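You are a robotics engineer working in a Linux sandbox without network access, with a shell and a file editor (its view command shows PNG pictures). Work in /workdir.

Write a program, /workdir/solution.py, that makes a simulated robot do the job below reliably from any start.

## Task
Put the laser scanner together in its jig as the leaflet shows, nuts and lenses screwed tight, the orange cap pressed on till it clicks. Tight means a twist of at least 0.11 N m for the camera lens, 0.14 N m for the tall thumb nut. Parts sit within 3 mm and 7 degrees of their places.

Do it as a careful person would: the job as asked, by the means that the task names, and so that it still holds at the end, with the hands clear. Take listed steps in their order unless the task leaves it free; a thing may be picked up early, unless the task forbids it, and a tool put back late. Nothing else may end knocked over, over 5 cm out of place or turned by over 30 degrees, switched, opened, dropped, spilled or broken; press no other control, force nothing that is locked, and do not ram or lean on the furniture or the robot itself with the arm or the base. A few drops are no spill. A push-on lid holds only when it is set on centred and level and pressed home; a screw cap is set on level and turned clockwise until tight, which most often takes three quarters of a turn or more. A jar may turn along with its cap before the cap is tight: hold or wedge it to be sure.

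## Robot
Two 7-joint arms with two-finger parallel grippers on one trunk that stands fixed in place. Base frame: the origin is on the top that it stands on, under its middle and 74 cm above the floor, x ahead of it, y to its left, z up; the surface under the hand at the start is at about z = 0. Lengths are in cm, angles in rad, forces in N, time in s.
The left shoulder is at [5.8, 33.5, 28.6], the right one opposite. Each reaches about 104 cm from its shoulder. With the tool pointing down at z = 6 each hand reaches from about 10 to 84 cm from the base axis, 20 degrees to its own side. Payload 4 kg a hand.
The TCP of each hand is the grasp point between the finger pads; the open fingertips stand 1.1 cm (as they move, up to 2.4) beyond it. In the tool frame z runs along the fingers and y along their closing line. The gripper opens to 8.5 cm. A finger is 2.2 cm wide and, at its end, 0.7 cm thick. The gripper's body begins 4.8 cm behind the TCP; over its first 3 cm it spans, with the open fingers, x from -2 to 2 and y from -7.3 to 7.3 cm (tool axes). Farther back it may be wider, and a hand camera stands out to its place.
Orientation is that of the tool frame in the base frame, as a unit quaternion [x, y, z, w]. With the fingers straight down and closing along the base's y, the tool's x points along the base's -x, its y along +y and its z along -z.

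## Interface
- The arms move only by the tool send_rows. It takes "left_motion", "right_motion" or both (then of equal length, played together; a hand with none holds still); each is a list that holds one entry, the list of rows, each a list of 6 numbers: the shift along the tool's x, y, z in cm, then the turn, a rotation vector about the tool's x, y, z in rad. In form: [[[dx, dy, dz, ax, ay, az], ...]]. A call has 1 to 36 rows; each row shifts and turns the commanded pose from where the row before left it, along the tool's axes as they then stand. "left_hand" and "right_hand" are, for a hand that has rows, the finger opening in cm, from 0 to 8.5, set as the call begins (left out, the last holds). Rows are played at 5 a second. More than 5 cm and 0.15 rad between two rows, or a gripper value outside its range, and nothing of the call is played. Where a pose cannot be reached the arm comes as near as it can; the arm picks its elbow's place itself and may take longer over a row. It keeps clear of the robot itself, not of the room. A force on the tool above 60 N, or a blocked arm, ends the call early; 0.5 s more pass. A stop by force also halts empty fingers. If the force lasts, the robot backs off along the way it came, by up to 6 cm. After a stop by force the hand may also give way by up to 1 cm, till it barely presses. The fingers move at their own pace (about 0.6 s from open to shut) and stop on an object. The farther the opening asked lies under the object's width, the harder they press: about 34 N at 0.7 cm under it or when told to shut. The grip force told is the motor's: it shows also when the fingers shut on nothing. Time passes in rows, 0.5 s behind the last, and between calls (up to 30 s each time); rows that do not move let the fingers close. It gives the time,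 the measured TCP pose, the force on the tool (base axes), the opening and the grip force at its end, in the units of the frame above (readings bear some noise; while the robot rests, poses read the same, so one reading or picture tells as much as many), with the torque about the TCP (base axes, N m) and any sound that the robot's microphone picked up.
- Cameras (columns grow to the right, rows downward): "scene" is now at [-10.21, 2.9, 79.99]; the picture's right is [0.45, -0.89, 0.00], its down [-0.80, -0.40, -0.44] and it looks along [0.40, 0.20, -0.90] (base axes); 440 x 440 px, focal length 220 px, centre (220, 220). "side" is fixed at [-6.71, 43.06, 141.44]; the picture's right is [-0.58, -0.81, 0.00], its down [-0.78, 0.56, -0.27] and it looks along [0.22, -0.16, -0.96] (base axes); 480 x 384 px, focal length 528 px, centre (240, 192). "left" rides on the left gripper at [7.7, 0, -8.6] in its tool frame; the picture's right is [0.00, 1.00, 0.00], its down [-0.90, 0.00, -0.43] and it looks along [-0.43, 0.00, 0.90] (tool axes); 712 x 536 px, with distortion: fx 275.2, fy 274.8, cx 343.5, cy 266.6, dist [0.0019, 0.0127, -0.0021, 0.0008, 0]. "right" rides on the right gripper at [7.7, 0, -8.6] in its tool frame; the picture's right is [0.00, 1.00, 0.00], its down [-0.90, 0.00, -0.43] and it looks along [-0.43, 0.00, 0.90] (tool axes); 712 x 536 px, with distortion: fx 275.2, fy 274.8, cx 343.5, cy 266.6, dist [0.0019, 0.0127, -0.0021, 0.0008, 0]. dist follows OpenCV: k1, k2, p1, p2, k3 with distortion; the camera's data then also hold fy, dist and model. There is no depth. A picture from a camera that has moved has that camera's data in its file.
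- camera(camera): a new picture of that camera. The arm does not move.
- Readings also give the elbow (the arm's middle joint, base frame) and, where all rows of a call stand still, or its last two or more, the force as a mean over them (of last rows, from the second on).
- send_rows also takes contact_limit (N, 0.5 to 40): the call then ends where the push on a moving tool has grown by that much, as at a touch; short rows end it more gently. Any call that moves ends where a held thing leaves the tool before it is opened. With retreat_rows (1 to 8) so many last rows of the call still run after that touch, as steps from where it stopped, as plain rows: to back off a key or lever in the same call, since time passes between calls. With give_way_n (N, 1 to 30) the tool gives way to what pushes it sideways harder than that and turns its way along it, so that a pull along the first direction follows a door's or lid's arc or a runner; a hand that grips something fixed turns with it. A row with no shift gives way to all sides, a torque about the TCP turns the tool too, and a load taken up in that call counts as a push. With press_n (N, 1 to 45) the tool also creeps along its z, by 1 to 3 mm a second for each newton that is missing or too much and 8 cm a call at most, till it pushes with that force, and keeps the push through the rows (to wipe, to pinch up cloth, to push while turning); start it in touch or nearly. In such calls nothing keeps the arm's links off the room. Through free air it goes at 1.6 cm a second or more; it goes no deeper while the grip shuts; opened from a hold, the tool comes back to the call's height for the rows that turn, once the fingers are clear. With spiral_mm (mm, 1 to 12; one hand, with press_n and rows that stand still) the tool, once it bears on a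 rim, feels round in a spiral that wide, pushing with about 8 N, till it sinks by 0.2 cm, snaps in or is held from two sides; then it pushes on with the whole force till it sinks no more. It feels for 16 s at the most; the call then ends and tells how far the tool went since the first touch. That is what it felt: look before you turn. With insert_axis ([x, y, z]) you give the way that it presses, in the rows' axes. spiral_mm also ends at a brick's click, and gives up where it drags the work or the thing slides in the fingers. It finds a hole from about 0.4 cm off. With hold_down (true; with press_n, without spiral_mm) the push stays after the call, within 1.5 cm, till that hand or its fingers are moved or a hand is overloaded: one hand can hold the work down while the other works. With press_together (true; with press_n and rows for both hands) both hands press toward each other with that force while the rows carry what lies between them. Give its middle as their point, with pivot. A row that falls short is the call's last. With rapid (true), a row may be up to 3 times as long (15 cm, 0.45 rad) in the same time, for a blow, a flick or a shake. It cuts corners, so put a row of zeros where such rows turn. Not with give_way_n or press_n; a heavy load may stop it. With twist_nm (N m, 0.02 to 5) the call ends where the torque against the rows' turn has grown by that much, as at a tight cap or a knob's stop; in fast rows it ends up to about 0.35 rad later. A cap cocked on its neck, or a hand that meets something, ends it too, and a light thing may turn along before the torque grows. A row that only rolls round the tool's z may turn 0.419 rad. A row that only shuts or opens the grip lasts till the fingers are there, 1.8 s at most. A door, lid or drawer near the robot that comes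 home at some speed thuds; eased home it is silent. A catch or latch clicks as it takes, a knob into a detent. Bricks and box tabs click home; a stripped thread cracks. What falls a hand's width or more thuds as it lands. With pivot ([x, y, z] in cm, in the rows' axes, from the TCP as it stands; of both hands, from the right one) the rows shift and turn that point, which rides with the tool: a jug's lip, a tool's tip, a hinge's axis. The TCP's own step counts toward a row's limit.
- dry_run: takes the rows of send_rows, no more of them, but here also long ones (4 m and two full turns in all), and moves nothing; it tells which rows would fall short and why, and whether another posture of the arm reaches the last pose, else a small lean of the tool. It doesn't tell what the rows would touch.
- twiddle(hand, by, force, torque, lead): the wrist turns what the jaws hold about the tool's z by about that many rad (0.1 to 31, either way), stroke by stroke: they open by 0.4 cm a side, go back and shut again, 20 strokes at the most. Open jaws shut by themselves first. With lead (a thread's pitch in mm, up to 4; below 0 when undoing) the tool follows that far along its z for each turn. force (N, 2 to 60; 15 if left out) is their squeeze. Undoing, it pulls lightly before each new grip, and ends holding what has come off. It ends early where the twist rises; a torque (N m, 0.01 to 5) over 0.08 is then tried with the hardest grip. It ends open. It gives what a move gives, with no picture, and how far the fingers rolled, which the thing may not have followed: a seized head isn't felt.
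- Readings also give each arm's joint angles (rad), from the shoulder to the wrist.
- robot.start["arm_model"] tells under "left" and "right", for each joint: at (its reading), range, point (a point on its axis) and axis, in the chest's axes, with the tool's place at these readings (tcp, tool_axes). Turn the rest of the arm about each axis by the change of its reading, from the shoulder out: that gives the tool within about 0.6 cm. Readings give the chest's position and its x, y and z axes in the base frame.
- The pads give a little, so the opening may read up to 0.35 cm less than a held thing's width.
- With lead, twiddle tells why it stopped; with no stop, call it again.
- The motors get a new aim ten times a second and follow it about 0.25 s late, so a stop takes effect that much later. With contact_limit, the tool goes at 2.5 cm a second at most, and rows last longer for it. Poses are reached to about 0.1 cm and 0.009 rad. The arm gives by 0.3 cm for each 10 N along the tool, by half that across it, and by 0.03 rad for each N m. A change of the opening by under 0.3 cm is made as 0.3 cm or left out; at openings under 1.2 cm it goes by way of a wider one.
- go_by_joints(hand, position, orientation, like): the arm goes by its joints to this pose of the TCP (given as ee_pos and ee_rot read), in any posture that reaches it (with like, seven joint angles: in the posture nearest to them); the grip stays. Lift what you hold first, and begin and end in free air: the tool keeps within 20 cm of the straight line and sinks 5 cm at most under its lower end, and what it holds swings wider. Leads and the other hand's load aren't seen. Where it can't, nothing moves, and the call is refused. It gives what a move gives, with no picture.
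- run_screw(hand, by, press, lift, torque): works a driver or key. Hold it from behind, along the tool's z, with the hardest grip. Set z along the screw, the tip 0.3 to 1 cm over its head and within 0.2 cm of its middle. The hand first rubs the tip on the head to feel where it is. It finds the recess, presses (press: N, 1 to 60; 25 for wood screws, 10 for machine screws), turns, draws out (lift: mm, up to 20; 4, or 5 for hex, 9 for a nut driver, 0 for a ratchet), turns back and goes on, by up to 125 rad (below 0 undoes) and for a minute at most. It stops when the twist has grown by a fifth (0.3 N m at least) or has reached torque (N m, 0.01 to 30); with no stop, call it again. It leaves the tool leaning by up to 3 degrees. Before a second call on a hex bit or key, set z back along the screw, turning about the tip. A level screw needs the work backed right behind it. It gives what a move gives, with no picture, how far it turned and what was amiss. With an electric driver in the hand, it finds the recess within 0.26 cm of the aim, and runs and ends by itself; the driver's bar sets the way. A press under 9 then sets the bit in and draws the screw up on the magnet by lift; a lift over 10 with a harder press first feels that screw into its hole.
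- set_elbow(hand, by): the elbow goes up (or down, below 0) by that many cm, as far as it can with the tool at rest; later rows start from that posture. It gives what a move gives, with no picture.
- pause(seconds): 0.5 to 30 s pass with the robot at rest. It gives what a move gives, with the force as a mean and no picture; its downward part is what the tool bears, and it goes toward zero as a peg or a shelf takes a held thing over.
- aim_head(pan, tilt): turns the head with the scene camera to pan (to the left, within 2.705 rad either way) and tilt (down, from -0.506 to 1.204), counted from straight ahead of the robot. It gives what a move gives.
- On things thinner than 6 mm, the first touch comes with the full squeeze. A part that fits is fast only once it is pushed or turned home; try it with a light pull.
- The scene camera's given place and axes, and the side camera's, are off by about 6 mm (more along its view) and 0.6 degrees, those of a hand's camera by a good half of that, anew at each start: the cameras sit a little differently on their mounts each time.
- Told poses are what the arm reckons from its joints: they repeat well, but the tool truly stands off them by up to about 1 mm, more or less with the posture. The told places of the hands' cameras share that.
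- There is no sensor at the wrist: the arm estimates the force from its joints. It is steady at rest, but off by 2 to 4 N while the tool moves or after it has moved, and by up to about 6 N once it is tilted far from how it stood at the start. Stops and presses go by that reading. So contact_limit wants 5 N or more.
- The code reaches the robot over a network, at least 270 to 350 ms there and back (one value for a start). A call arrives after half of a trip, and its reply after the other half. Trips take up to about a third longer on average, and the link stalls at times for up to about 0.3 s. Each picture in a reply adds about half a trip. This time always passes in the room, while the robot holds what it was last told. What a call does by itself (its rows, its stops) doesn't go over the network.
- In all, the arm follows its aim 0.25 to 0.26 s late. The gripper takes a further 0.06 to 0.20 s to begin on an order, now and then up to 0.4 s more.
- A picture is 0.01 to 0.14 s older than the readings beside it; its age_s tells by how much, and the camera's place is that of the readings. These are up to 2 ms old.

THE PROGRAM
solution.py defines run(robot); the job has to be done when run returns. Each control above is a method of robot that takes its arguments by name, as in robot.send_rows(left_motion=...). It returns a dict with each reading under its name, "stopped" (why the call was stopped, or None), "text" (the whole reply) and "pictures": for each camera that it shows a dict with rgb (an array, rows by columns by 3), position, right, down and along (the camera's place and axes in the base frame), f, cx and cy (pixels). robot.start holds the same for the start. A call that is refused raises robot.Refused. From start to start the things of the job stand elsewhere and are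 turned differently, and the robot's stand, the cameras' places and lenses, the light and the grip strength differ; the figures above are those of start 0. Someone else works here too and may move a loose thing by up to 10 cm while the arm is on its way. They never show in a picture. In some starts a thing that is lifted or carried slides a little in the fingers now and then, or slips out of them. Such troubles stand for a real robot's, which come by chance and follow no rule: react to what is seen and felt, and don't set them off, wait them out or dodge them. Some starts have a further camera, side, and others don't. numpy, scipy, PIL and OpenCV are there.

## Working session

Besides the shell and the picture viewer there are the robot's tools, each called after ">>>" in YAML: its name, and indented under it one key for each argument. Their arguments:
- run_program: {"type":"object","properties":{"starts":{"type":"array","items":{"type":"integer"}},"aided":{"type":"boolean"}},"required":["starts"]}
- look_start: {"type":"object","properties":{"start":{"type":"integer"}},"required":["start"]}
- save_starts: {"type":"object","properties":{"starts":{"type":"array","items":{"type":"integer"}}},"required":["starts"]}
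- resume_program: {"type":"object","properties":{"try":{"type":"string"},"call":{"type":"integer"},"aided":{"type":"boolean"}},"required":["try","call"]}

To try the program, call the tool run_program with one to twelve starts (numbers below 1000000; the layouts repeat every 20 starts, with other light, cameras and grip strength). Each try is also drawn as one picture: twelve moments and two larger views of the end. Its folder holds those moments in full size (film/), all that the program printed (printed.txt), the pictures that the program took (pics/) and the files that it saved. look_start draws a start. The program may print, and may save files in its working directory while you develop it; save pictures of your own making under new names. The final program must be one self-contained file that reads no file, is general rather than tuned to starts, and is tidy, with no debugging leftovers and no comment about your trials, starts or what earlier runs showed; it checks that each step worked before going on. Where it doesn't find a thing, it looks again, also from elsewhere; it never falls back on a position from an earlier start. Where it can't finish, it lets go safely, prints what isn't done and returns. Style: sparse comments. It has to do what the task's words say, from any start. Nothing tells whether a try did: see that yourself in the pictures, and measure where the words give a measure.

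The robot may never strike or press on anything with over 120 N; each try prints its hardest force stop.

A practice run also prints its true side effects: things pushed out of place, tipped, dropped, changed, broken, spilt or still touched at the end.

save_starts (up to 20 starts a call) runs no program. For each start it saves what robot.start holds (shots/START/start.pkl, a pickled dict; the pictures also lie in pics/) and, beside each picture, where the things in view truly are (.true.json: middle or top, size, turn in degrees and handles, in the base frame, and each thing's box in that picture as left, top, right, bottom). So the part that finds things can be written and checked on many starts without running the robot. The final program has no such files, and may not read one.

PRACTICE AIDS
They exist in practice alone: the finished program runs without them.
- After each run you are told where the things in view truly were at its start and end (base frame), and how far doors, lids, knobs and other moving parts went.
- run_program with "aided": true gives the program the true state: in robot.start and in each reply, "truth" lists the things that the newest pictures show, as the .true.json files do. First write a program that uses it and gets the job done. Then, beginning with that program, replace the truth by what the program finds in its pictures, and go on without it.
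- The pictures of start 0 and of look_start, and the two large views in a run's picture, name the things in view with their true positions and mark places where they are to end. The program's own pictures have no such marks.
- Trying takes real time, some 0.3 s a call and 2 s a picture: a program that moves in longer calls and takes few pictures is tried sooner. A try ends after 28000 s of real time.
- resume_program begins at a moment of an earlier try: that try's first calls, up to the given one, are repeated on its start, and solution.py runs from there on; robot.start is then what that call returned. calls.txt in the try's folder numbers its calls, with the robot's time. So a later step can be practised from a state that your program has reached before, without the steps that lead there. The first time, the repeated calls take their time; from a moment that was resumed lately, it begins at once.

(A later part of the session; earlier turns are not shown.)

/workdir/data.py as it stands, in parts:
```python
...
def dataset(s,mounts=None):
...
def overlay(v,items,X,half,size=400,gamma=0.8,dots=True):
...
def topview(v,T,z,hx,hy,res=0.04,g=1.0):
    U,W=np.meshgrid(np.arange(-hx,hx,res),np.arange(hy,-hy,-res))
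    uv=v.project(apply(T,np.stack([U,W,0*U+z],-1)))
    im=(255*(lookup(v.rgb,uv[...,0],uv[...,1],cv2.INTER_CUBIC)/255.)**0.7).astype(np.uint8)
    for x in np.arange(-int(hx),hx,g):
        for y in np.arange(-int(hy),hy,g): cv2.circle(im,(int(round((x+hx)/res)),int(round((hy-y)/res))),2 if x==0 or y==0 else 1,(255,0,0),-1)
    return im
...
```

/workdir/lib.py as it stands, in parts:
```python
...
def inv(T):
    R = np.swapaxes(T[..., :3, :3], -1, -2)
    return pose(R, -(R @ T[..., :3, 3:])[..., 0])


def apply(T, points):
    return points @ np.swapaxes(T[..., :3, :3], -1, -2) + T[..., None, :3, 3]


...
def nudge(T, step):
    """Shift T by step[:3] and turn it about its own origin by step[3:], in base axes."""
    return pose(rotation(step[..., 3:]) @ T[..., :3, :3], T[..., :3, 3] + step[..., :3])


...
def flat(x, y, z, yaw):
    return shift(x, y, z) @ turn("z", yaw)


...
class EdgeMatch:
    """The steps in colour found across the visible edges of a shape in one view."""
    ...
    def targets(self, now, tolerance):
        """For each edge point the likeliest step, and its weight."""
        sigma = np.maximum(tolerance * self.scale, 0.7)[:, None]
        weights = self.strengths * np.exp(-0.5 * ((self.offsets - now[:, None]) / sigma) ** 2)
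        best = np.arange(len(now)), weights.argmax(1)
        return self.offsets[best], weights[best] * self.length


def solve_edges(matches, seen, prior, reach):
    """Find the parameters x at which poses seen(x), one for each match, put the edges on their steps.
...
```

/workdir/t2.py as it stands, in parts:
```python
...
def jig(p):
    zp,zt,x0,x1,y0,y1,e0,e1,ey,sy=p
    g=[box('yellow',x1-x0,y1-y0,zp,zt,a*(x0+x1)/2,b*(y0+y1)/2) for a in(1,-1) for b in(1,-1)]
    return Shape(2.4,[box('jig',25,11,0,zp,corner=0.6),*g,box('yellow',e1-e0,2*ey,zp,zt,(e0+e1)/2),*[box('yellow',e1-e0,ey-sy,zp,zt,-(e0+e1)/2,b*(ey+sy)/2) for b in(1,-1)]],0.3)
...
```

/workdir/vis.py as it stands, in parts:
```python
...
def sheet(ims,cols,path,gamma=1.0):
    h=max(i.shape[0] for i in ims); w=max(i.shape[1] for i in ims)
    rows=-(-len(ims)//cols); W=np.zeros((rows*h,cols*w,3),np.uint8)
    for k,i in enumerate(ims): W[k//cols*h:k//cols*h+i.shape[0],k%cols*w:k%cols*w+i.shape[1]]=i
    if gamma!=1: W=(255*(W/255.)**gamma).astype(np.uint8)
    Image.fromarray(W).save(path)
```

```bash
cd /workdir && cat src/a_geometry.py src/b_arm.py src/c_shapes.py src/e_vision.py
```

```text
"""Assemble the laser scanner in its jig. Lengths are in cm, poses are 4x4 matrices."""
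import cv2
import numpy as np
from scipy.spatial.transform import Rotation

PI = np.pi
UP = np.array([0.0, 0.0, 1.0])
RNG = np.random.default_rng(0)
cv2.setNumThreads(1)


class Setback(Exception):
    """A step did not come off and may be tried afresh."""


# ---------------------------------------------------------------- geometry

def norm(v):
    return np.linalg.norm(v, axis=-1)


def unit(v):
    v = np.asarray(v, float)
    return v / np.maximum(norm(v), 1e-9)[..., None]


def wrap(angle):
    return (angle + PI) % (2 * PI) - PI


def pose(R=None, p=(0, 0, 0)):
    R, p = np.eye(3) if R is None else R, np.asarray(p, float)
    T = np.zeros(np.broadcast_shapes(R.shape[:-2], p.shape[:-1]) + (4, 4))
    T[..., :3, :3], T[..., :3, 3], T[..., 3, 3] = R, p, 1
    return T


def shift(x=0.0, y=0.0, z=0.0):
    return pose(p=np.stack(np.broadcast_arrays(x, y, z), -1))


def turn(axis, angle):
    angle = np.asarray(angle, float)
    i, j = (("xyz".index(axis) + k) % 3 for k in (1, 2))
    T = np.tile(np.eye(4), angle.shape + (1, 1))
    T[..., i, i] = T[..., j, j] = np.cos(angle)
    T[..., j, i], T[..., i, j] = np.sin(angle), -np.sin(angle)
    return T


def inv(T):
    R = np.swapaxes(T[..., :3, :3], -1, -2)
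    return pose(R, -(R @ T[..., :3, 3:])[..., 0])


def apply(T, points):
    return points @ np.swapaxes(T[..., :3, :3], -1, -2) + T[..., None, :3, 3]


def rotation(vector):
    return Rotation.from_rotvec(vector).as_matrix()


def rotvec(R):
    return Rotation.from_matrix(R[..., :3, :3]).as_rotvec()


def nudge(T, step):
    """Shift T by step[:3] and turn it about its own origin by step[3:], in base axes."""
    return pose(rotation(step[..., 3:]) @ T[..., :3, :3], T[..., :3, 3] + step[..., :3])


def raised(T, height):
    return shift(z=height) @ T


def gap(A, B):
    """Distance and angle between two poses."""
    trace = np.sum(A[..., :3, :3] * B[..., :3, :3], (-1, -2))
    return norm(A[..., :3, 3] - B[..., :3, 3]), np.arccos(np.clip((trace - 1) / 2, -1, 1))


def yaw_of(T):
    return np.arctan2(T[..., 1, 0], T[..., 0, 0])


def tilt_of(T):
    return np.arccos(np.clip(T[..., 2, 2], -1, 1))


def flat(x, y, z, yaw):
    return shift(x, y, z) @ turn("z", yaw)


def line(A, B, step=4.0, angle=0.13):
    """Poses on the straight way from A (left out) to B."""
    way = np.r_[B[:3, 3] - A[:3, 3], rotvec(B @ inv(A))]
    n = int(max(norm(way[:3]) / step, norm(way[3:]) / angle)) + 1
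    return nudge(A, np.arange(1, n + 1)[:, None] / n * way)


def grid(*axes):
    return [a.ravel() for a in np.meshgrid(*axes, indexing="ij")]


# ---------------------------------------------------------------- arms

SIDES = {"left": 1, "right": -1}
UPPER_ARM, FOREARM, HAND = 42.08, 31.435, 30.95
JOINT_SIGNS = {"left": np.array([-1, 1, 1, 1, 1, 1, 1]), "right": np.array([1, 1, -1, 1, -1, 1, -1])}
JOINT_LIMITS = np.array([3.054, 2.199, 3.054, 2.53, 3.054, 2.042, 3.054])
LINKS = np.array([[0, 0.54, 0], [0, 0.635, 21.04], [0, -0.64, 21.04], [0, -0.635, 20.84],
                  [0, -0.02, 10.595], [0, -0.015, 16.745], [0, 0, 14.205]])
FLANGE = turn("z", PI)
DOWN = turn("y", PI)
MOUNT = shift(7.7, 0, -8.6) @ turn("y", -0.4451) @ turn("z", PI / 2)


def shoulder(side):
    return np.array([6.0, 33.0 * SIDES[side], 28.6])


def forward(side, q):
    """The frames of the seven joints and of the tool, along the first axis."""
    q = np.asarray(q) * JOINT_SIGNS[side]
    frames = [pose(p=np.broadcast_to(shoulder(side), q.shape[:-1] + (3,)))]
    for i, link in enumerate(LINKS * [1, SIDES[side], 1]):
        frames.append(frames[-1] @ turn("zy"[i % 2], q[..., i]) @ pose(p=link))
    frames[-1] = frames[-1] @ FLANGE
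    return np.array(frames)


def inverse(side, T, swivel):
    """Joint angles for tool poses, with the elbow swung from straight up by swivel."""
    wrist = T[..., :3, 3] - HAND * T[..., :3, 2] - shoulder(side)
    cosine = (norm(wrist) ** 2 - UPPER_ARM ** 2 - FOREARM ** 2) / (2 * UPPER_ARM * FOREARM)
    bend = np.arccos(np.clip(cosine, -1, 1))
    lift = np.arctan2(FOREARM * np.sin(bend), UPPER_ARM + FOREARM * np.cos(bend))[..., None]
    across = unit(np.cross(UP, wrist))
    out = np.cos(swivel) * np.cross(unit(wrist), across) + np.sin(swivel) * across
    upper = np.cos(lift) * unit(wrist) + np.sin(lift) * out
    sign = np.where(np.sum(upper[..., :2] * wrist[..., :2], -1) < 0, -1, 1)
    q1, q2 = np.arctan2(sign * upper[..., 1], sign * upper[..., 0]), sign * np.arccos(upper[..., 2])
    A = turn("z", q1) @ turn("y", q2)
    fore = (inv(A)[..., :3, :3] @ (wrist - UPPER_ARM * upper)[..., None])[..., 0]
    q3 = np.arctan2(fore[..., 1], fore[..., 0])
    M = inv(A @ turn("z", q3) @ turn("y", bend)) @ T @ FLANGE
    sign = np.where(M[..., 0, 2] < 0, -1, 1)
    q = [q1, q2, q3, bend, np.arctan2(sign * M[..., 1, 2], sign * M[..., 0, 2]), sign * tilt_of(M),
         np.arctan2(sign * M[..., 2, 1], -sign * M[..., 2, 0])]
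    return np.stack(q, -1) * JOINT_SIGNS[side]


def slack(q):
    """How far postures are from the joints' ends; negative where they won't do."""
    margins = JOINT_LIMITS - np.abs(q) - [0.1, 0.1, 0.1, 0.015, 0.1, 0.1, 0.1]
    return np.minimum((margins * [1, 1, 1, 4, 1, 1, 1]).min(-1), q[..., 3] - 0.3)


def follow(side, q, path):
    """The postures that the arm takes along a path of rows: it moves its joints least."""
    postures = []
    for T in path:
        for _ in range(2):
            frames = forward(side, q)
            axes = np.array([frames[i, :3, 2 - i % 2] for i in range(7)]) * JOINT_SIGNS[side][:, None]
            J = np.r_[np.cross(axes, frames[7, :3, 3] - frames[:7, :3, 3]).T / 100, axes.T]
            error = np.r_[(T - frames[7])[:3, 3] / 100, rotvec(T @ inv(frames[7]))]
            q = q + J.T @ np.linalg.solve(J @ J.T + 1e-5 * np.eye(6), error)
        postures.append(q)
    return np.array(postures)


def limbs(side, q):
    """Points along the arm, from its shoulder to the back of the gripper."""
    joints = np.moveaxis(forward(side, q)[[1, 3, 5, 6], ..., :3, 3], 0, -2)
    weights = np.array([np.interp(np.r_[0:1:6j, 1.2:2:5j, 2.33:3:3j], range(4), row) for row in np.eye(4)])
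    return weights.T @ joints


# ---------------------------------------------------------------- shapes

def box(colour, size_x, size_y, z0, z1, x=0.0, y=0.0, wall=0.0, corner=0.0):
    """An upright prism on a rounded rectangle; with a wall it is a frame or tube."""
    return colour, (x, y, (z0 + z1) / 2, size_x / 2, size_y / 2, (z1 - z0) / 2, corner, wall)


def rod(colour, diameter, z0, z1, x=0.0, y=0.0, wall=0.0):
    return box(colour, diameter, diameter, z0, z1, x, y, wall, diameter / 2)


def spot(colour, diameter, z, x=0.0, y=0.0):
    return rod(colour, diameter, z - 0.01, z + 0.01, x, y)


def outline(hx, hy, corner, spacing):
    """Points, outward normals and lengths along a rounded rectangle."""
    points, normals, lengths = [], [], []
    for k, (a, b) in enumerate([(hx, hy), (hy, hx)] * 2):
        R = turn("z", k * PI / 2)[:2, :2]
        for size, curved in ((2 * (b - corner), False), (corner * PI / 2, True)):
            if size < 0.01:
                continue
            n = int(size / spacing + 0.37) + 1
            s = (np.arange(n) + 0.5) / n
            out = np.c_[np.cos(s * curved * PI / 2), np.sin(s * curved * PI / 2)]
            at = [a - corner, b - corner] + corner * out if curved else np.c_[a + 0 * s, size * (s - 0.5)]
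            points.append(at @ R.T), normals.append(out @ R.T), lengths.append(np.full(n, size / n))
    return np.concatenate(points), np.concatenate(normals), np.concatenate(lengths)


def column(xy, z):
    return np.c_[xy, np.broadcast_to(z, len(xy))]


def sphere(n):
    z = 1 - (2 * np.arange(n) + 1) / n
    angle = np.arange(n) * 2.39996
    return np.c_[np.sqrt(1 - z * z) * np.cos(angle), np.sqrt(1 - z * z) * np.sin(angle), z]


class Shape:
    """A union of prisms, given from its foot up. Its origin is at half its height."""

    def __init__(self, height, prisms, spacing=0.25):
        self.height, self.spacing = height, spacing
        self.colours = [colour for colour, _ in prisms]
        self.prisms = np.array([numbers for _, numbers in prisms]) - np.eye(8)[2] * height / 2
        self.low = (self.prisms[:, :3] - self.prisms[:, 3:6]).min(0)
        self.high = (self.prisms[:, :3] + self.prisms[:, 3:6]).max(0)
        self.radius = norm(np.maximum(self.high, -self.low))
        self.rims, self.barrels = self._edges()

    def distance(self, points):
        P = self.prisms.astype(np.float32)
        x, y, z = (np.abs(np.float32(points[..., None, k]) - P[:, k]) - P[:, 3 + k] for k in range(3))
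        x, y = x + P[:, 6], y + P[:, 6]
        side = np.hypot(np.maximum(x, 0), np.maximum(y, 0)) + np.minimum(np.maximum(x, y), 0) - P[:, 6]
        side = np.where(P[:, 7] > 0, np.abs(side + P[:, 7] / 2) - P[:, 7] / 2, side)
        return (np.hypot(np.maximum(side, 0), np.maximum(z, 0)) + np.minimum(np.maximum(side, z), 0)).min(-1)

    def blocks(self, points, directions):
        """Whether rays from these points run into the shape."""
        along, hit = np.full(points.shape[:-1], 0.06), False
        for k in range(14):
            distance = self.distance(points + along[..., None] * directions)
            hit = hit | (distance < -0.008)
            along = along + np.maximum(distance + 0.03, 0.04 + 0.025 * k)
        return hit

    def _walls(self, spacing):
        for index, (x, y, z, hx, hy, hz, corner, wall) in enumerate(self.prisms):
            for inset in {0.0, wall}:
                size = hx - inset, hy - inset, max(corner - inset, 0)
                yield index, np.array([x, y]), z, hz, size, -1 if inset else 1, outline(*size, spacing)

    def _edges(self):
        """Points with tangents on the fixed edges, and the round walls whose edges depend on the view."""
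        rims, barrels = [], []
        for _, middle, z, hz, (hx, hy, corner), sign, (at, out, _) in self._walls(self.spacing):
            for level in (z + hz, z - hz) if hz > 0.02 else (z,):
                rims.append(np.c_[column(middle + at, level), column(out[:, ::-1] * [-1, 1], 0)])
            n = int(2 * hz / self.spacing + 0.37)
            for level in z + hz * ((2 * np.arange(n) + 1) / max(n, 1) - 1):
                if corner == 0:
                    corners = middle + np.transpose(grid([-hx, hx], [-hy, hy]))
                    rims.append(np.c_[column(corners, level), np.tile(UP, (4, 1))])
                elif corner > hx - 0.01 and sign > 0:
                    barrels.append([*middle, level, hx])
        rims = np.concatenate(rims)
        return rims[self.distance(rims[:, :3]) > -0.02], np.array(barrels).reshape(-1, 4)

    def edges(self, eye):
        """Edge points and tangents for an eye in the shape's frame, hidden ones included."""
        towards = eye[:2] - self.barrels[:, :2]
        angle = np.arctan2(towards[:, 1], towards[:, 0])
        spread = np.arccos(np.minimum(self.barrels[:, 3] / norm(towards), 1))
        found = [self.rims]
        for a in (angle + spread, angle - spread):
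            at = self.barrels[:, :3] + self.barrels[:, 3:] * np.c_[np.cos(a), np.sin(a), 0 * a]
            found.append(np.c_[at, np.tile(UP, (len(a), 1))])
        return np.concatenate(found)

    def surface(self, spacing):
        """Rows of point, normal, area and prism number that cover the outside."""
        rows = []
        for index, middle, z, hz, (hx, hy, corner), sign, (at, out, lengths) in self._walls(spacing):
            n = int(2 * hz / spacing) + 1
            for level in z + hz * ((2 * np.arange(n) + 1) / n - 1) if hz > 0.02 else ():
                rows.append(np.c_[column(middle + at, level), column(sign * out, 0), column(lengths * 2 * hz / n, index)])
            if sign > 0:
                depth = self.prisms[index, 7] or min(hx, hy)
                n = int(depth / spacing) + 1
                for inset in (np.arange(n) + 0.5) * depth / n:
                    at, out, lengths = outline(hx - inset, hy - inset, max(corner - inset, 0), spacing)
                    for up in (1, -1):
                        rows.append(np.c_[column(middle + at, z + up * hz), column(0 * out, up), column(lengths * depth / n, index)])
        rows = np.concatenate(rows)
        return rows[self.distance(rows[:, :3] + 0.005 * rows[:, 3:6]) > 0]


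def fingertip(width):
    """How far the fingertips stand beyond the TCP."""
    return np.interp(width, [0, 1.5, 3, 4.5, 5.85, 7.2, 8.5], [2.4, 2.42, 2.36, 2.19, 1.92, 1.56, 1.09])


def gripper_pieces(width):
    """The gripper as convex slabs in the tool frame: (x from, x to, outline in y and z)."""
    h, t = width / 2, fingertip(width)
    knuckle = np.interp(width, [0, 3, 8.5], [-6.0, -6.6, -8.5])
    finger = [(-1.1, 1.1, [(h, t), (h + 0.72, t), (h + 0.72, t - 3.8), (h, t - 3.8)]),
              (-0.8, 0.8, [(h + 0.7, t - 0.7), (h + 1.35, t - 0.8), (h + 1.45, t - 3.8), (h + 0.7, t - 3.8)]),
              (-1.4, 1.4, [(h + 0.1, t - 3.75), (h + 3.1, t - 3.9), (6.9, knuckle), (3, -9), (1, -6)]),
              (-1.95, 1.95, [(h + 0.1, t - 4.2), (h + 1.2, t - 3.8), (h + 1.5, t - 4.8), (2, -8), (0.7, -7)])]
    mirrored = [(a, b, [(-y, z) for y, z in corners]) for a, b, corners in finger]
    body = [(-1.95, 1.95, 3.8, -4.7, -10), (-3.8, 3.8, 3.8, -9.4, -20), (-5.6, -3.2, 1.6, -7.8, -11.8),
            (6.4, 9.8, 1.7, -8.0, -11.8), (3.5, 8.1, 4.6, -13.6, -16)]
    return finger + mirrored + [(a, b, [(y, z0), (y, z1), (-y, z1), (-y, z0)]) for a, b, y, z0, z1 in body]


# ---------------------------------------------------------------- pictures

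def lookup(image, u, v, mode=cv2.INTER_LINEAR):
    return cv2.remap(image, np.float32(u), np.float32(v), mode)


class View:
    """A picture without distortion. Its camera is at carrier @ mount; calibration refines mount in place."""

    def __init__(self, picture, mount=None, width=None):
        self.f = np.array([picture["f"], picture.get("fy", picture["f"])])
        self.centre = np.array([picture["cx"], picture["cy"]])
        self.rgb = np.ascontiguousarray(picture["rgb"])
        if picture.get("dist") is not None:
            K = np.r_[np.c_[np.diag(self.f), self.centre], [UP]]
            self.rgb = cv2.undistort(self.rgb, K, np.asarray(picture["dist"], float))
        axes = Rotation.from_matrix(np.transpose([picture[k] for k in ("right", "down", "along")])).as_matrix()
        self.mount = np.eye(4) if mount is None else mount
        self.carrier = pose(axes, picture["position"]) @ (np.eye(4) if mount is None else inv(MOUNT))
        self.clear = np.zeros(self.rgb.shape[:2], np.uint8)
        self.clear[8:-8, 12:-12] = 1
        if width is not None:
            for x0, x1, corners in gripper_pieces(width)[:9]:
                points = np.array([(x, y, z) for x in (x0, x1) for y, z in corners])
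                hull = cv2.convexHull(np.int32(np.round(self.pixels(apply(inv(self.mount), points)))))
                cv2.fillConvexPoly(self.clear, hull, 0)
            self.clear = cv2.erode(self.clear, np.ones((9, 9), np.uint8))

    @property
    def camera(self):
        return self.carrier @ self.mount

    def pixels(self, seen):
        return seen[..., :2] / np.maximum(seen[..., 2:], 0.5) * self.f + self.centre

    def project(self, points):
        return self.pixels(apply(inv(self.camera), points))

    def shows(self, uv):
        u, v = np.moveaxis(np.clip(uv + 0.5, 0, np.array(self.clear.shape[::-1]) - 1).astype(int), -1, 0)
        return self.clear[v, u] > 0

    def rays(self, uv):
        return unit(column((uv - self.centre) / self.f, 1.0)) @ self.camera[:3, :3].T


class EdgeMatch:
    """The steps in colour found across the visible edges of a shape in one view."""

    def __init__(self, view, shape, T, reach, others=()):
        self.view, self.shape = view, shape
        seen = inv(view.camera) @ T
        self.eye = inv(seen)[:3, 3]
        edges = shape.edges(self.eye)
        uv = view.pixels(apply(seen, edges[:, :3]))
        tangent = view.pixels(apply(seen, edges[:, :3] + 0.01 * edges[:, 3:])) - uv
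        index = np.flatnonzero(view.shows(uv))
        for other, U in [(shape, T), *others]:
            points = apply(inv(U) @ T, edges[index, :3])
            index = index[~other.blocks(points, unit((inv(U) @ view.camera)[:3, 3] - points))]
        self.index, self.points, self.uv = index, edges[index, :3], uv[index]
        along = unit(tangent[index])
        self.normal = along[:, ::-1] * [-1, 1]
        self.scale = view.f[0] / np.maximum(apply(seen, self.points)[:, 2], 1)
        self.length = np.minimum(norm(tangent[index]) * 100 * shape.spacing / 3, 1)
        self.offsets = self.strengths = np.zeros((len(index), 1))
        if len(index):
            n = int(2 * reach * np.median(self.scale)) + 7
            at = self.uv[:, None] + np.arange(-n, n + 1)[:, None] * 0.5 * self.normal[:, None]
            colours = sum(np.float32(lookup(view.rgb, *np.moveaxis(at + k * along[:, None], -1, 0))) for k in (-1.2, 0, 1.2))
            colours = np.sqrt(colours / 3 + 12)
            step = norm(colours[:, 4:] + colours[:, 3:-1] - colours[:, 1:-3] - colours[:, :-4]) / 2
            a, b, c = step[:, :-2], step[:, 1:-1], step[:, 2:]
            peak = (b >= a) & (b > c) & view.shows(at[:, 3:-3])
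            self.offsets = 0.5 * (np.arange(3 - n, n - 2) + peak * 0.5 * (a - c) / np.minimum(a - 2 * b + c, -1e-6))
            self.strengths = peak * b * b / (b * b + 0.25)

    def moved(self, seen, points=None):
        """How many pixels the edges lie across from where they were matched."""
        uv = self.view.pixels(apply(seen, self.points if points is None else points))
        return np.sum((uv - self.uv) * self.normal, -1)

    def targets(self, now, tolerance):
        """For each edge point the likeliest step, and its weight."""
        sigma = np.maximum(tolerance * self.scale, 0.7)[:, None]
        weights = self.strengths * np.exp(-0.5 * ((self.offsets - now[:, None]) / sigma) ** 2)
        best = np.arange(len(now)), weights.argmax(1)
        return self.offsets[best], weights[best] * self.length


def solve_edges(matches, seen, prior, reach):
    """Find the parameters x at which poses seen(x), one for each match, put the edges on their steps.

    prior(x) gives further residuals, in units of their standard deviations.
    """
    x = np.zeros(prior.size)
    probes = np.r_[[x], 1e-3 * np.eye(len(x))]
    for tolerance in np.geomspace(reach / 1.5, 0.03, 6):
        poses, extra = seen(x + probes), prior(x + probes)
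        slope = (extra[1:] - extra[0]) * 1e3
        H, g = slope @ slope.T, -slope @ extra[0]
        for match, T in zip(matches, poses):
            now = match.moved(T)
            target, weight = match.targets(now[0], tolerance)
            J = (now[1:] - now[0]) * 1e3
            H, g = H + J * weight @ J.T, g + J * weight @ (target - now[0])
        x = x + np.linalg.solve(H + 1e-6 * np.eye(len(x)), g)
    return x
```

```bash
cd /workdir && cat data.py vis.py t2.py dev_survey.py build.py
```

```text
import glob,json,pickle,os
import numpy as np
from PIL import Image
import lib
from lib import *
import vis
np.set_printoptions(precision=2,suppress=True,linewidth=170)
NAMES={'assembly jig':'jig','back shell':'shell','flat battery':'battery','circuit card':'card','front cover':'cover','laser module':'laser','camera module':'camera','lamp ring':'ring','camera lens':'lens','tall thumb nut':'nut','laser window cap':'cap','optics parts board':'optics board','casing parts board':'casing board','laser scanner leaflet':'leaflet'}
def dataset(s,mounts=None):
    d=[x for x in glob.glob(f'/workdir/runs/00[789]_start{s}')][0]
    D=pickle.load(open(d+'/shots.pkl','rb'))
    fs=[f for f in sorted(glob.glob(d+'/pics/*.png')) if '/000_' not in f]
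    assert len(fs)==len(D['shots'])
    if mounts is None:
        f=f'/workdir/cache/mount{s}.pkl'
        mounts=pickle.load(open(f,'rb')) if os.path.exists(f) else {h:MOUNT.copy() for h in SIDES}
    V=[]
    for f,sh in zip(fs,D['shots']):
        v=View(vis.load(f),mounts[sh['side']],8.5); v.side=sh['side']; v.tag=sh['tag']; v.shot=sh; V.append(v)
    T={}
    for tr in [D['truth']]+[sh['truth'] for sh in D['shots']]:
        for t in tr:
            k=NAMES[t['name']]; L=T.setdefault(k,[])
            if not any(norm(np.array(u['centre'])-t['centre'])<1 for u in L): L.append(t)
    return V,T,mounts,D['table']
def overlay(v,items,X,half,size=400,gamma=0.8,dots=True):
    uv=v.project(np.array([X],float))[0]; h=half*v.f[0]/apply(inv(v.camera),np.array([X],float))[0,2]; k=size/2/h
    M=np.array([[1/k,0,uv[0]-h],[0,1/k,uv[1]-h]])
    im=cv2.warpAffine(v.rgb,M,(size,size),flags=cv2.INTER_CUBIC|cv2.WARP_INVERSE_MAP)
    im=(255*(im/255.)**gamma).astype(np.uint8)
    for sh,T in items:
        m=EdgeMatch(v,sh,T,0.1)
        for p in (m.uv-uv+h)*k: cv2.circle(im,tuple(np.int32(np.round(p*16))),12,(255,0,255),-1,cv2.LINE_AA,4)
    return im
def topview(v,T,z,hx,hy,res=0.04,g=1.0):
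    U,W=np.meshgrid(np.arange(-hx,hx,res),np.arange(hy,-hy,-res))
    uv=v.project(apply(T,np.stack([U,W,0*U+z],-1)))
    im=(255*(lookup(v.rgb,uv[...,0],uv[...,1],cv2.INTER_CUBIC)/255.)**0.7).astype(np.uint8)
    for x in np.arange(-int(hx),hx,g):
        for y in np.arange(-int(hy),hy,g): cv2.circle(im,(int(round((x+hx)/res)),int(round((hy-y)/res))),2 if x==0 or y==0 else 1,(255,0,0),-1)
    return im
class Prior:
    def __init__(s,sig): s.sig=np.array(sig,float); s.size=len(sig)
    def __call__(s,x): return x/s.sig
import numpy as np, json, glob, cv2
from PIL import Image
def load(path):
    path=path.replace('.png','').replace('.json','')
    d=json.load(open(path+'.json')); d={k:(np.array(v) if isinstance(v,list) else v) for k,v in d.items()}
    d['rgb']=np.array(Image.open(path+'.png').convert('RGB')); return d
def proj(p,X):
    X=np.asarray(X,float); D=X-p['position']
    z=D@p['along']; x=D@p['right']/z; y=D@p['down']/z
    if 'dist' in p:
        k1,k2,p1,p2,k3=p['dist']; r=x*x+y*y; f=1+k1*r+k2*r*r+k3*r**3
        x,y=x*f+2*p1*x*y+p2*(r+2*x*x), y*f+p1*(r+2*y*y)+2*p2*x*y
    return np.stack([p['f']*x+p['cx'],p.get('fy',p['f'])*y+p['cy']],-1)
def rect(p,o,u,v,ur,vr,res):
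    U,V=np.meshgrid(np.arange(*ur,res),np.arange(*vr,res))
    X=np.asarray(o)+U[...,None]*np.asarray(u)+V[...,None]*np.asarray(v)
    uv=proj(p,X).astype(np.float32)
    return cv2.remap(p['rgb'],uv[...,0],uv[...,1],cv2.INTER_CUBIC)
def crop(p,X,half,size=400):
    uv=proj(p,X); d=np.dot(np.asarray(X)-p['position'],p['along']); h=half*p['f']/d
    M=np.array([[2*h/size,0,uv[0]-h],[0,2*h/size,uv[1]-h]])
    return cv2.warpAffine(p['rgb'],M,(size,size),flags=cv2.INTER_CUBIC|cv2.WARP_INVERSE_MAP)
def sheet(ims,cols,path,gamma=1.0):
    h=max(i.shape[0] for i in ims); w=max(i.shape[1] for i in ims)
    rows=-(-len(ims)//cols); W=np.zeros((rows*h,cols*w,3),np.uint8)
    for k,i in enumerate(ims): W[k//cols*h:k//cols*h+i.shape[0],k%cols*w:k%cols*w+i.shape[1]]=i
    if gamma!=1: W=(255*(W/255.)**gamma).astype(np.uint8)
    Image.fromarray(W).save(path)
from data import *
os.makedirs('cache',exist_ok=True)
def jig(p):
    zp,zt,x0,x1,y0,y1,e0,e1,ey,sy=p
    g=[box('yellow',x1-x0,y1-y0,zp,zt,a*(x0+x1)/2,b*(y0+y1)/2) for a in(1,-1) for b in(1,-1)]
    return Shape(2.4,[box('jig',25,11,0,zp,corner=0.6),*g,box('yellow',e1-e0,2*ey,zp,zt,(e0+e1)/2),*[box('yellow',e1-e0,ey-sy,zp,zt,-(e0+e1)/2,b*(ey+sy)/2) for b in(1,-1)]],0.3)
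P=[1.2,2.4,5.9,8.9,2.97,3.8,10.05,10.9,2.3,0.9]
if __name__=='__main__':
  S=jig(P)
  V,T,M,_=dataset(18)
  t=T['jig'][0]; J=flat(*t['centre'],np.radians(t['yaw']))
  vs=[v for v in V if v.tag=='jig']
  ims=[topview(v,J,0,13.5,6.5) for v in vs[:2]]+[overlay(v,[(S,J)],apply(J,np.array([[x,0,0.]]))[0],6,335) for v in vs[:2] for x in(-9,9)]
  vis.sheet([np.hstack(ims[:2]),np.hstack(ims[2:])],1,'v/a.png')
import json,pickle
np.set_printoptions(precision=2,suppress=True,linewidth=150)
def run(robot):
    T=robot.start['truth']; last=[robot.start]; shots=[]
    def meas(h): return pose(Rotation.from_quat(last[0][h+'_ee_rot']).as_matrix(),last[0][h+'_ee_pos'])
    cmd={h:meas(h) for h in SIDES}
    def play(h,path,**kw):
        P=np.r_[cmd[h][None],path]; D=inv(P[:-1])@P[1:]
        rows=np.c_[D[:,:3,3],rotvec(D)].tolist()
        for i in range(0,len(rows),36): last[0]=robot.send_rows(**{h+'_motion':[rows[i:i+36]]},**kw)
        cmd[h]=path[-1]
        g=gap(meas(h),cmd[h])
        if g[0]>0.3 or g[1]>0.02 or last[0]['stopped']: print('miss',h,g,last[0]['stopped']); cmd[h]=meas(h)
    def travel(h,G):
        q0=np.array(last[0][h+'_joint angles']); q1=inverse(h,G,0.)
        if slack(q1)<0: return False
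        s=np.linspace(0,1,60); P=forward(h,q0+s[:,None]*(q1-q0))[7]
        P[:,:3,3]+=(1-s[:,None])*(cmd[h]-P[0])[:3,3]+s[:,None]*(G-P[-1])[:3,3]
        d,a=gap(P[:-1],P[1:]); c=np.r_[0,np.cumsum(np.maximum(d/4,a/0.125))]
        n=int(c[-1])+1; u=np.interp(np.linspace(0,c[-1],n+1)[1:],c,s)
        Q=forward(h,q0+u[:,None]*(q1-q0))[7]
        Q[:,:3,3]=np.array([np.interp(u,s,P[:,k,3]) for k in range(3)]).T; Q[-1]=G
        qs=follow(h,q0,Q); dev=norm(limbs(h,qs[-1])[5]-limbs(h,q1)[5])
        if slack(qs[len(qs)//3:]).min()<-0.05 or dev>14:
            last[0]=robot.go_by_joints(hand=h,position=G[:3,3].tolist(),orientation=Rotation.from_matrix(G[:3,:3]).as_quat().tolist(),like=q1.tolist()); cmd[h]=G
            log.write(f'byjoints {dev:.1f}\n')
        else:
            play(h,Q); log.write(f'{h} {n} {dev:.1f} {qs[-1]-last[0][h+"_joint angles"]}\n')
        return True
    log=open('log.txt','w')
    def pic(h,tag):
        r=robot.camera(camera=h); p=r['pictures'][h]
        shots.append(dict(side=h,tag=tag,cmd=cmd[h],meas=meas(h),q=last[0][h+'_joint angles'],truth=r['truth']))
    def view(h,aim,dist,yaws,tag,off=0.3):
        for yaw in yaws:
            for lean in (0,0.2,-0.2,0.4):
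              for side in (0,0.2,-0.2,0.4,-0.4):
                R=turn('z',yaw)@DOWN@turn('y',lean)@turn('x',side)
                G=pose(R[:3,:3],np.array(aim,float)-R[:3,:3]@(MOUNT[:3,3]+dist*np.array([-np.sin(off),0,np.cos(off)])))
                if travel(h,G): pic(h,tag); return
    p=robot.start['pictures']['scene']
    X,Y=np.meshgrid(np.arange(-25,95.),np.arange(-90,115.),indexing='ij')
    D=np.stack([X,Y,0*X],-1)-p['position']; z=D@p['along']
    im=cv2.remap(p['rgb'],np.float32(D@p['right']/z*p['f']+p['cx']),np.float32(D@p['down']/z*p['f']+p['cy']),1).astype(float)+1
    m=cv2.morphologyEx(np.uint8((im[...,1]/im[...,0]>1.2)&(im[...,1]>im[...,2])&(im[...,1]>50)),cv2.MORPH_OPEN,np.ones((3,3)))>0
    xf=np.percentile(X[m],99.7); yr,yl=np.percentile(Y[m],[0.3,99.7])
    print('table',xf,yr,yl)
    jig=[t for t in T if t['name']=='assembly jig'][0]['centre']
    for h in SIDES:
        if cmd[h][2,3]<30: play(h,line(cmd[h],raised(cmd[h],30-cmd[h][2,3])))
    park={'left':flat(min(36,xf-30),yl-20,25,PI+0.3)@DOWN,'right':flat(34,min(yr+12,-42),25,PI)@DOWN}
    ys=np.linspace(yr+22,yl-22,8); xm=xf-38
    for h,order in(('left',[4,5,6,7]),('right',[3,2,1,0])):
        if h=='left': travel('right',park['right'])
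        az=np.arctan2(*(np.array(jig)-shoulder(h))[[1,0]])+PI
        for d in (-1.6,0,1.6): view(h,jig,25,[az+d*SIDES[h]],'jig')
        for i in order:
            view(h,[xm+(7 if i%2 else -7),ys[i],0],33,[PI+SIDES[h]*PI/2,PI],'survey',0.2)
        if h=='right':
            for t in T:
                if t['name'] in('camera module','camera lens','laser module','tall thumb nut','laser window cap','lamp ring') and (t['tilt']>3 or RNG.random()<0.3):
                    az=np.arctan2(*(np.array(t['centre'])-shoulder(h))[[1,0]])+PI
                    view(h,t['centre'],19,[az,az+1,az-1],'close',0.4)
                    play(h,line(cmd[h],cmd[h]@shift(2,5,0))); pic(h,'close')
        else:
            for t in T:
                if t['name'] in('back shell','flat battery','circuit card'):
                    az=np.arctan2(*(np.array(t['centre'])-shoulder(h))[[1,0]])+PI
                    view(h,t['centre'],21,[az,az+1,az-1],'close',0.4)
                    play(h,line(cmd[h],cmd[h]@shift(2,5,0))); pic(h,'close')
        play(h,line(cmd[h],raised(cmd[h],25-cmd[h][2,3])))
        travel(h,park[h])
    pickle.dump(dict(shots=shots,truth=T,table=(xf,yr,yl)),open('shots.pkl','wb')); log.close()
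import sys,glob
src=''.join(open(f).read() for f in sorted(glob.glob('/workdir/src/*.py')))
open('/workdir/lib.py','w').write(src)
if len(sys.argv)>1:
    extra=''.join('\n'+open(f).read() for f in sys.argv[1:] if f!='final')
    open('/workdir/solution.py','w').write(src.rstrip('\n')+'\n'+extra)
```

```bash
cd /workdir && python t2.py && cat all_truth.txt | head -60 && cat shots/18/pics/000_side.true.json | head -c 2500
```

```text
START 0 [43.87, 58.63, 28.58] [37.64, -0.44, 25.68] [0.464, 1.112] ['scene', 'right', 'left', 'side'] [0.03, 0.01, 28.6]
   assembly jig         [33.2, 23.1, 1.2] -22.0 0 [0.0, 2.4] [25.0, 11.0, 2.4] 
   back shell           [43.0, 59.4, 4.1] -81.0 0 [1.6, 6.6] [21.4, 5.8, 5.0] 
   flat battery         [25.1, 64.9, 2.1] 103.0 0 [0.8, 3.3] [7.0, 1.0, 2.5] 
   circuit card         [25.6, 50.8, 2.1] -81.0 0 [0.8, 3.3] [7.6, 0.3, 2.5] 
   front cover          [33.6, 57.7, 1.9] -81.0 0 [0.8, 3.0] [20.0, 5.8, 2.2] 
   laser module         [30.7, 12.5, 0.9] -2.0 90 [-0.4, 2.1] [1.8, 1.8, 4.2] 
   camera module        [47.2, 9.3, 2.9] -153.0 0 [0.8, 5.0] [3.0, 3.0, 4.2] 
   lamp ring            [50.0, -9.9, 1.1] -108.0 18 [-0.2, 2.3] [4.2, 4.2, 0.9] 
   camera module        [31.9, -17.4, 1.5] -66.0 90 [0.0, 3.0] [3.0, 3.0, 4.2] 
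   lamp ring            [24.6, -15.0, 1.0] -168.0 15 [-0.1, 2.1] [4.2, 4.2, 0.9] 
   camera lens          [25.0, 9.1, 2.5] -143.0 0 [0.8, 4.1] [2.8, 2.8, 3.3] 
   tall thumb nut       [17.7, -3.9, 1.2] -13.0 180 [0.0, 2.3] [2.2, 2.2, 2.3] 
   camera lens          [40.0, 9.2, 2.5] 2.0 0 [0.8, 4.1] [2.8, 2.8, 3.3] 
   tall thumb nut       [41.6, -1.2, 2.0] -176.0 0 [0.8, 3.1] [2.2, 2.2, 2.3] 
   laser window cap     [32.6, -8.3, 1.5] -23.0 0 [0.8, 2.2] [2.1, 2.1, 1.4] 
   optics parts board   [36.4, -2.0, 1.0] -90.0 0 [0.0, 2.0] [24.0, 26.0, 2.0] 
START 1 [38.32, 56.25, 31.97] [37.26, 5.14, 27.27] [0.449, 1.182] ['scene', 'right', 'left', 'side'] [-0.01, 0.01, 28.58]
   assembly jig         [24.9, 24.4, 1.2] 6.0 0 [0.0, 2.4] [25.0, 11.0, 2.4] 
   back shell           [36.0, 58.1, 4.0] -98.0 4 [0.8, 7.1] [21.4, 5.8, 5.0] 
   circuit card         [16.4, 48.5, 2.1] -90.0 0 [0.8, 3.3] [7.6, 0.3, 2.5] 
   front cover          [25.4, 54.0, 1.9] -90.0 0 [0.8, 3.0] [20.0, 5.8, 2.2] 
   laser module         [28.2, 3.2, 2.9] -75.0 0 [0.8, 5.0] [1.8, 1.8, 4.2] 
   camera module        [38.1, 6.4, 2.9] 161.0 0 [0.8, 5.0] [3.0, 3.0, 4.2] 
   lamp ring            [13.8, 10.6, 1.0] 11.0 15 [-0.1, 2.1] [4.2, 4.2, 0.9] 
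   camera module        [37.4, -15.6, 2.5] -115.0 32 [-0.1, 5.1] [3.0, 3.0, 4.2] 
   lamp ring            [29.9, -14.9, 1.0] -23.0 16 [-0.2, 2.2] [4.2, 4.2, 0.9] 
   camera lens          [19.7, 9.8, 2.5] -111.0 0 [0.8, 4.1] [2.8, 2.8, 3.3] 
   tall thumb nut       [22.0, 2.8, 2.0] -79.0 0 [0.8, 3.1] [2.2, 2.2, 2.3] 
   camera lens          [14.5, -1.1, 2.5] -135.0 0 [0.8, 4.1] [2.8, 2.8, 3.3] 
   tall thumb nut       [20.0, -9.0, 2.0] 162.0 0 [0.8, 3.1] [2.2, 2.2, 2.3] 
   laser window cap     [28.8, -4.1, 1.5] 125.0 0 [0.8, 2.2] [2.1, 2.1, 1.4] 
   optics parts board   [26.4, -2.0, 1.0] -90.0 0 [0.0, 2.0] [24.0, 26.0, 2.0] 
   laser scanner leaflet [52.6, 25.8, 13.3] -89.0 0 [0.0, 26.5] [42.0, 19.3, 26.5] 
START 2 [44.23, 44.43, 29.86] [37.57, 2.13, 25.53] [0.387, 1.11] ['scene', 'right', 'left', 'side'] [-0.0, 0.01, 28.57]
   assembly jig         [28.1, 23.5, 1.2] -178.0 0 [0.0, 2.4] [25.0, 11.0, 2.4] 
   back shell           [37.3, 48.8, 4.1] 85.0 0 [1.6, 6.6] [21.4, 5.8, 5.0] 
   circuit card         [20.1, 43.5, 2.1] -96.0 0 [0.8, 3.3] [7.6, 0.3, 2.5] 
   front cover          [29.1, 50.9, 1.9] 91.0 0 [0.8, 3.0] [20.0, 5.8, 2.2] 
   laser module         [16.3, -8.4, 0.9] 91.0 90 [-0.1, 1.9] [1.8, 1.8, 4.2] 
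   camera module        [45.4, -3.9, 2.6] 117.0 22 [-0.1, 5.3] [3.0, 3.0, 4.2] 
   lamp ring            [42.1, 6.0, 1.0] 176.0 15 [0.0, 2.0] [4.2, 4.2, 0.9] 
   camera module        [33.4, -16.8, 2.9] 22.0 0 [0.8, 5.0] [3.0, 3.0, 4.2] 
   lamp ring            [34.7, -5.4, 1.3] -1.0 0 [0.8, 1.7] [4.2, 4.2, 0.9] 
   camera lens          [29.1, -10.7, 2.5] 176.0 0 [0.8, 4.1] [2.8, 2.8, 3.3] 
   tall thumb nut       [28.5, -16.6, 2.0] -66.0 0 [0.8, 3.1] [2.2, 2.2, 2.3] 
   camera lens          [34.6, 1.6, 2.5] 100.0 0 [0.8, 4.1] [2.8, 2.8, 3.3] 
   tall thumb nut       [24.3, -4.3, 2.0] -85.0 0 [0.8, 3.1] [2.2, 2.2, 2.3] 
   laser window cap     [20.1, -3.5, 1.5] 110.0 0 [0.8, 2.2] [2.1, 2.1, 1.4] 
   optics parts board   [31.4, -7.0, 1.0] -90.0 0 [0.0, 2.0] [24.0, 26.0, 2.0] 
   laser scanner leaflet [56.4, 21.0, 13.3] -90.0 0 [0.0, 26.5] [42.0, 19.3, 26.5] 
START 3 [45.14, 8.78, 27.83] [49.05, -39.65, 33.59] [0.087, 1.068] ['scene', 'right', 'left', 'side'] [-0.01, 0.01, 28.56]
   assembly jig         [29.9, 6.3, 1.2] -75.0 0 [0.0, 2.4] [25.0, 11.0, 2.4] 
   back shell           [43.7, 41.6, 3.9] -102.0 3 [0.8, 7.1] [21.4, 5.8, 5.0] 
   flat battery         [26.2, 46.6, 2.1] -99.0 0 [0.8, 3.3] [7.0, 1.0, 2.5] 
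   circuit card         [24.4, 35.3, 2.1] -99.0 0 [0.8, 3.3] [7.6, 0.3, 2.5] 
   front cover          [31.7, 44.3, 1.9] 78.0 0 [0.8, 3.0] [20.0, 5.8, 2.2] 
   laser module         [35.7, -28.3, 2.9] -79.0 0 [0.8, 5.0] [1.8, 1.8, 4.2] 
   camera module        [47.7, -18.6, 2.9] 94.0 0 [0.8, 5.0] [3.0, 3.0, 4.2] 
   lamp ring            [34.2, -17.0, 1.3] -107.0 0 [0.8, 1.7] [4.2, 4.2, 0.9] 
{"time_s": 0.0, "things": [{"name": "assembly jig", "centre": [36.1, 9.0, 1.2], "size": [25.0, 11.0, 2.4], "yaw": -5.0, "tilt": 0, "foot_top_z": [0.0, 2.4], "box": [183, 129, 232, 232]}, {"name": "back shell", "centre": [43.3, 40.4, 4.1], "size": [21.4, 5.8, 5.0], "yaw": -83.0, "tilt": 0, "foot_top_z": [1.6, 6.6], "box": [38, 141, 116, 180]}, {"name": "flat battery", "centre": [24.2, 43.8, 2.1], "size": [7.0, 1.0, 2.5], "yaw": -83.0, "tilt": 0, "foot_top_z": [0.8, 3.3], "box": [52, 238, 71, 249]}, {"name": "circuit card", "centre": [25.8, 32.4, 2.1], "size": [7.6, 0.3, 2.5], "yaw": -83.0, "tilt": 0, "foot_top_z": [0.8, 3.3], "box": [86, 226, 124, 238]}, {"name": "front cover", "centre": [30.5, 44.1, 1.9], "size": [20.0, 5.8, 2.2], "yaw": -85.0, "tilt": 0, "foot_top_z": [0.8, 3.0], "box": [59, 196, 100, 231]}, {"name": "laser module", "centre": [26.4, -12.3, 2.9], "size": [1.8, 1.8, 4.2], "yaw": -135.0, "tilt": 0, "foot_top_z": [0.8, 5.0], "box": [301, 199, 310, 211]}, {"name": "camera module", "centre": [41.6, -30.3, 2.9], "size": [3.0, 3.0, 4.2], "yaw": 13.0, "tilt": 0, "foot_top_z": [0.8, 5.0], "box": [360, 126, 379, 146]}, {"name": "lamp ring", "centre": [37.5, -20.7, 1.3], "size": [4.2, 4.2, 0.9], "yaw": -113.0, "tilt": 0, "foot_top_z": [0.8, 1.7], "box": [323, 149, 342, 167]}, {"name": "camera module", "centre": [26.1, -24.9, 2.9], "size": [3.0, 3.0, 4.2], "yaw": 167.0, "tilt": 0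, "foot_top_z": [0.8, 5.0], "box": [353, 191, 370, 209]}, {"name": "lamp ring", "centre": [34.5, -29.7, 1.3], "size": [4.2, 4.2, 0.9], "yaw": -30.0, "tilt": 0, "foot_top_z": [0.8, 1.7], "box": [363, 157, 382, 175]}, {"name": "camera lens", "centre": [24.4, -17.7, 2.5], "size": [2.8, 2.8, 3.3], "yaw": 137.0, "tilt": 0, "foot_top_z": [0.8, 4.1], "box": [324, 202, 339, 218]}, {"name": "tall thumb nut", "centre": [46.9, -29.1, 2.0], "size": [2.2, 2.2, 2.3], "yaw": -88.0, "tilt": 0, "foot_top_z": [0.8, 3.1], "box": [355, 112, 366, 123]}, {"name": "camera lens", "centre": [23.8, -31.3, 2.5], "size": [2.8, 2.8, 3.3], "yaw": 113.0, "tilt": 0, "foot_top_z": [0.8, 4.1], "box": [384, 198, 400, 214]}, {"name": "tall thumb nut", "centre": [43.3, -9.4, 1.2], "size": [2.2, 2.2, 2.3], "yaw": -137.0, "tilt": 0, "foot_top_z": [0.0, 2.3], "box": [276, 135, 286, 146]}, {"name": "laser window cap", "centre": [37.7, -10.7, 1.1], "size": [2.1, 2.1, 1.4], "yaw": -1.0, "tilt": 31, "foot_top_z": [0.0, 2.3], "box": [285, 157, 295, 168]}, {"name": "laser scanner leaflet", "centre": [63.3, 1.8, 13.3], "si
```

View /workdir/v/a.png

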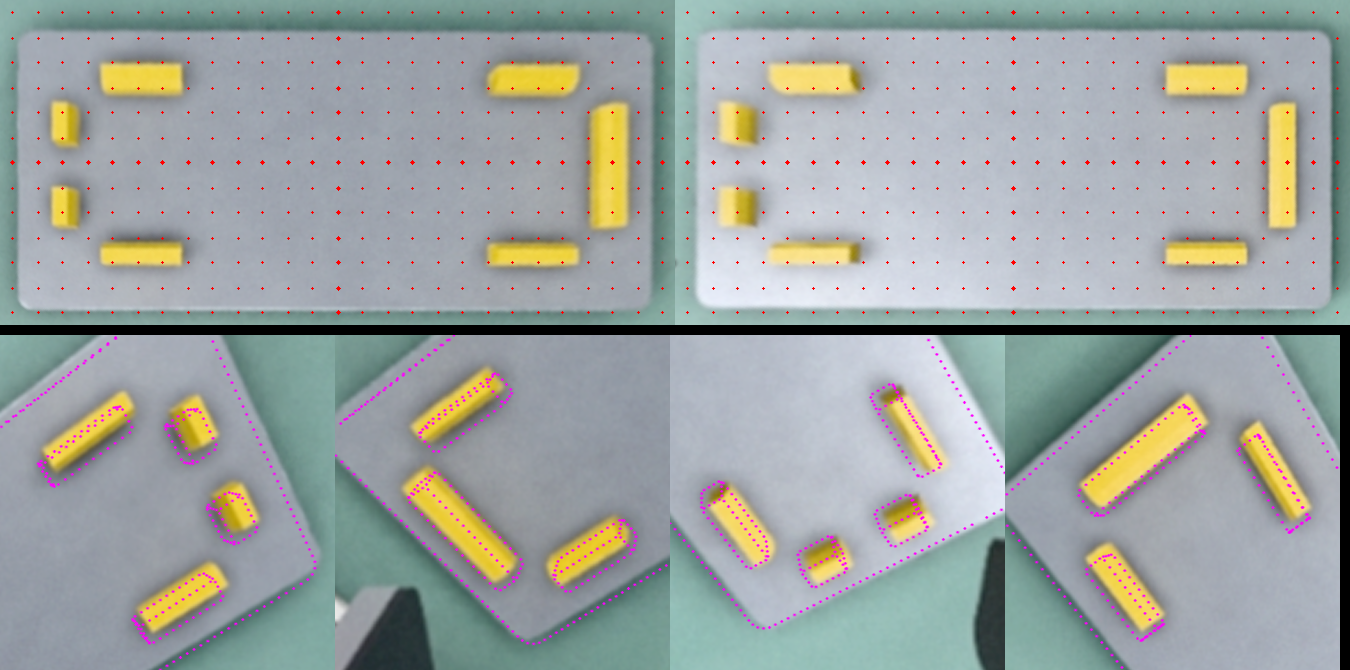

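```bash
cd /workdir && cat > t3.py <<'EOF'
from data import *
from t2 import jig,P
import sys,time
def calibrate(vs,S,J,M,reaches=(0.6,0.3,0.12,0.08),jsig=(0.05,0.05,0.01)):
    hs=list(M)
    tot=np.zeros(15)
    sig=np.array([*jsig]+[0.3,0.3,0.4,0.006,0.006,0.006]*2)
    for reach in reaches:
        ms=[EdgeMatch(v,S,J,reach) for v in vs]
        def seen(x):
            Jx=J@flat(x[:,0],x[:,1],0*x[:,0],x[:,2])
            return [inv(v.carrier@nudge(v.mount,x[:,3+6*hs.index(v.side):][:,:6]))@Jx for v in vs]
        class Pr:
            size=15
            def __call__(s,x): return (x+tot)/sig
        x=solve_edges(ms,seen,Pr(),reach); tot+=x
        J=J@flat(x[0],x[1],0,x[2])
        for i,h in enumerate(hs): M[h][:]=nudge(M[h],x[3+6*i:][:6])
    res=[]
    for v in vs:
        m=EdgeMatch(v,S,J,0.1); t,w=m.targets(np.zeros(len(m.uv)),0.03); res.append((np.sqrt((w*t*t).sum()/w.sum()),w.sum()/m.length.sum()))
    return J,tot,np.array(res)
if __name__=='__main__':
  S=jig(P)
  for s in (18,17,4):
    V,T,M,_=dataset(s)
    t=T['jig'][0]; J=flat(*t['centre'],np.radians(t['yaw']))
    vs=[v for v in V if v.tag=='jig']
    t0=time.time(); J,tot,res=calibrate(vs,S,J,M); print(s,time.time()-t0,tot[:3],tot[3:].reshape(2,6)*[1,1,1,57,57,57],res.T,sep='\n')
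    if s==18:
      ims=[topview(v,J,0,13.5,6.5) for v in vs[:2]]+[overlay(v,[(S,J)],apply(J,np.array([[x,0,0.]]))[0],6,335) for v in vs[:2] for x in(-9,9)]
      vis.sheet([np.hstack(ims[:2]),np.hstack(ims[2:])],1,'v/a.png')
EOF
python t3.py
```

```text
18
0.26010870933532715
[-0.05 -0.16 -0.  ]
[[-0.41  0.08  0.29  0.18  0.34 -0.01]
 [-0.17 -0.   -0.19  0.36  0.66  0.04]]
[[0.46 0.43 0.47 0.55 0.43 0.52]
 [0.65 0.68 0.63 0.56 0.66 0.6 ]]
17
0.26224565505981445
[-0.08  0.03  0.  ]
[[-0.15 -0.34 -0.52 -0.28 -0.03  0.07]
 [-0.16  0.01  0.35 -0.07  0.42  0.08]]
[[0.42 0.52 0.46 0.46 0.42 0.47]
 [0.71 0.62 0.64 0.63 0.7  0.66]]
4
0.2558140754699707
[ 0.09  0.07 -0.  ]
[[-0.15  0.27  0.87 -0.31  0.42  0.01]
 [-0.55 -0.21  0.98 -0.03  0.88 -0.25]]
[[0.45 0.43 0.45 0.46 0.44 0.49]
 [0.63 0.61 0.64 0.62 0.65 0.59]]
```

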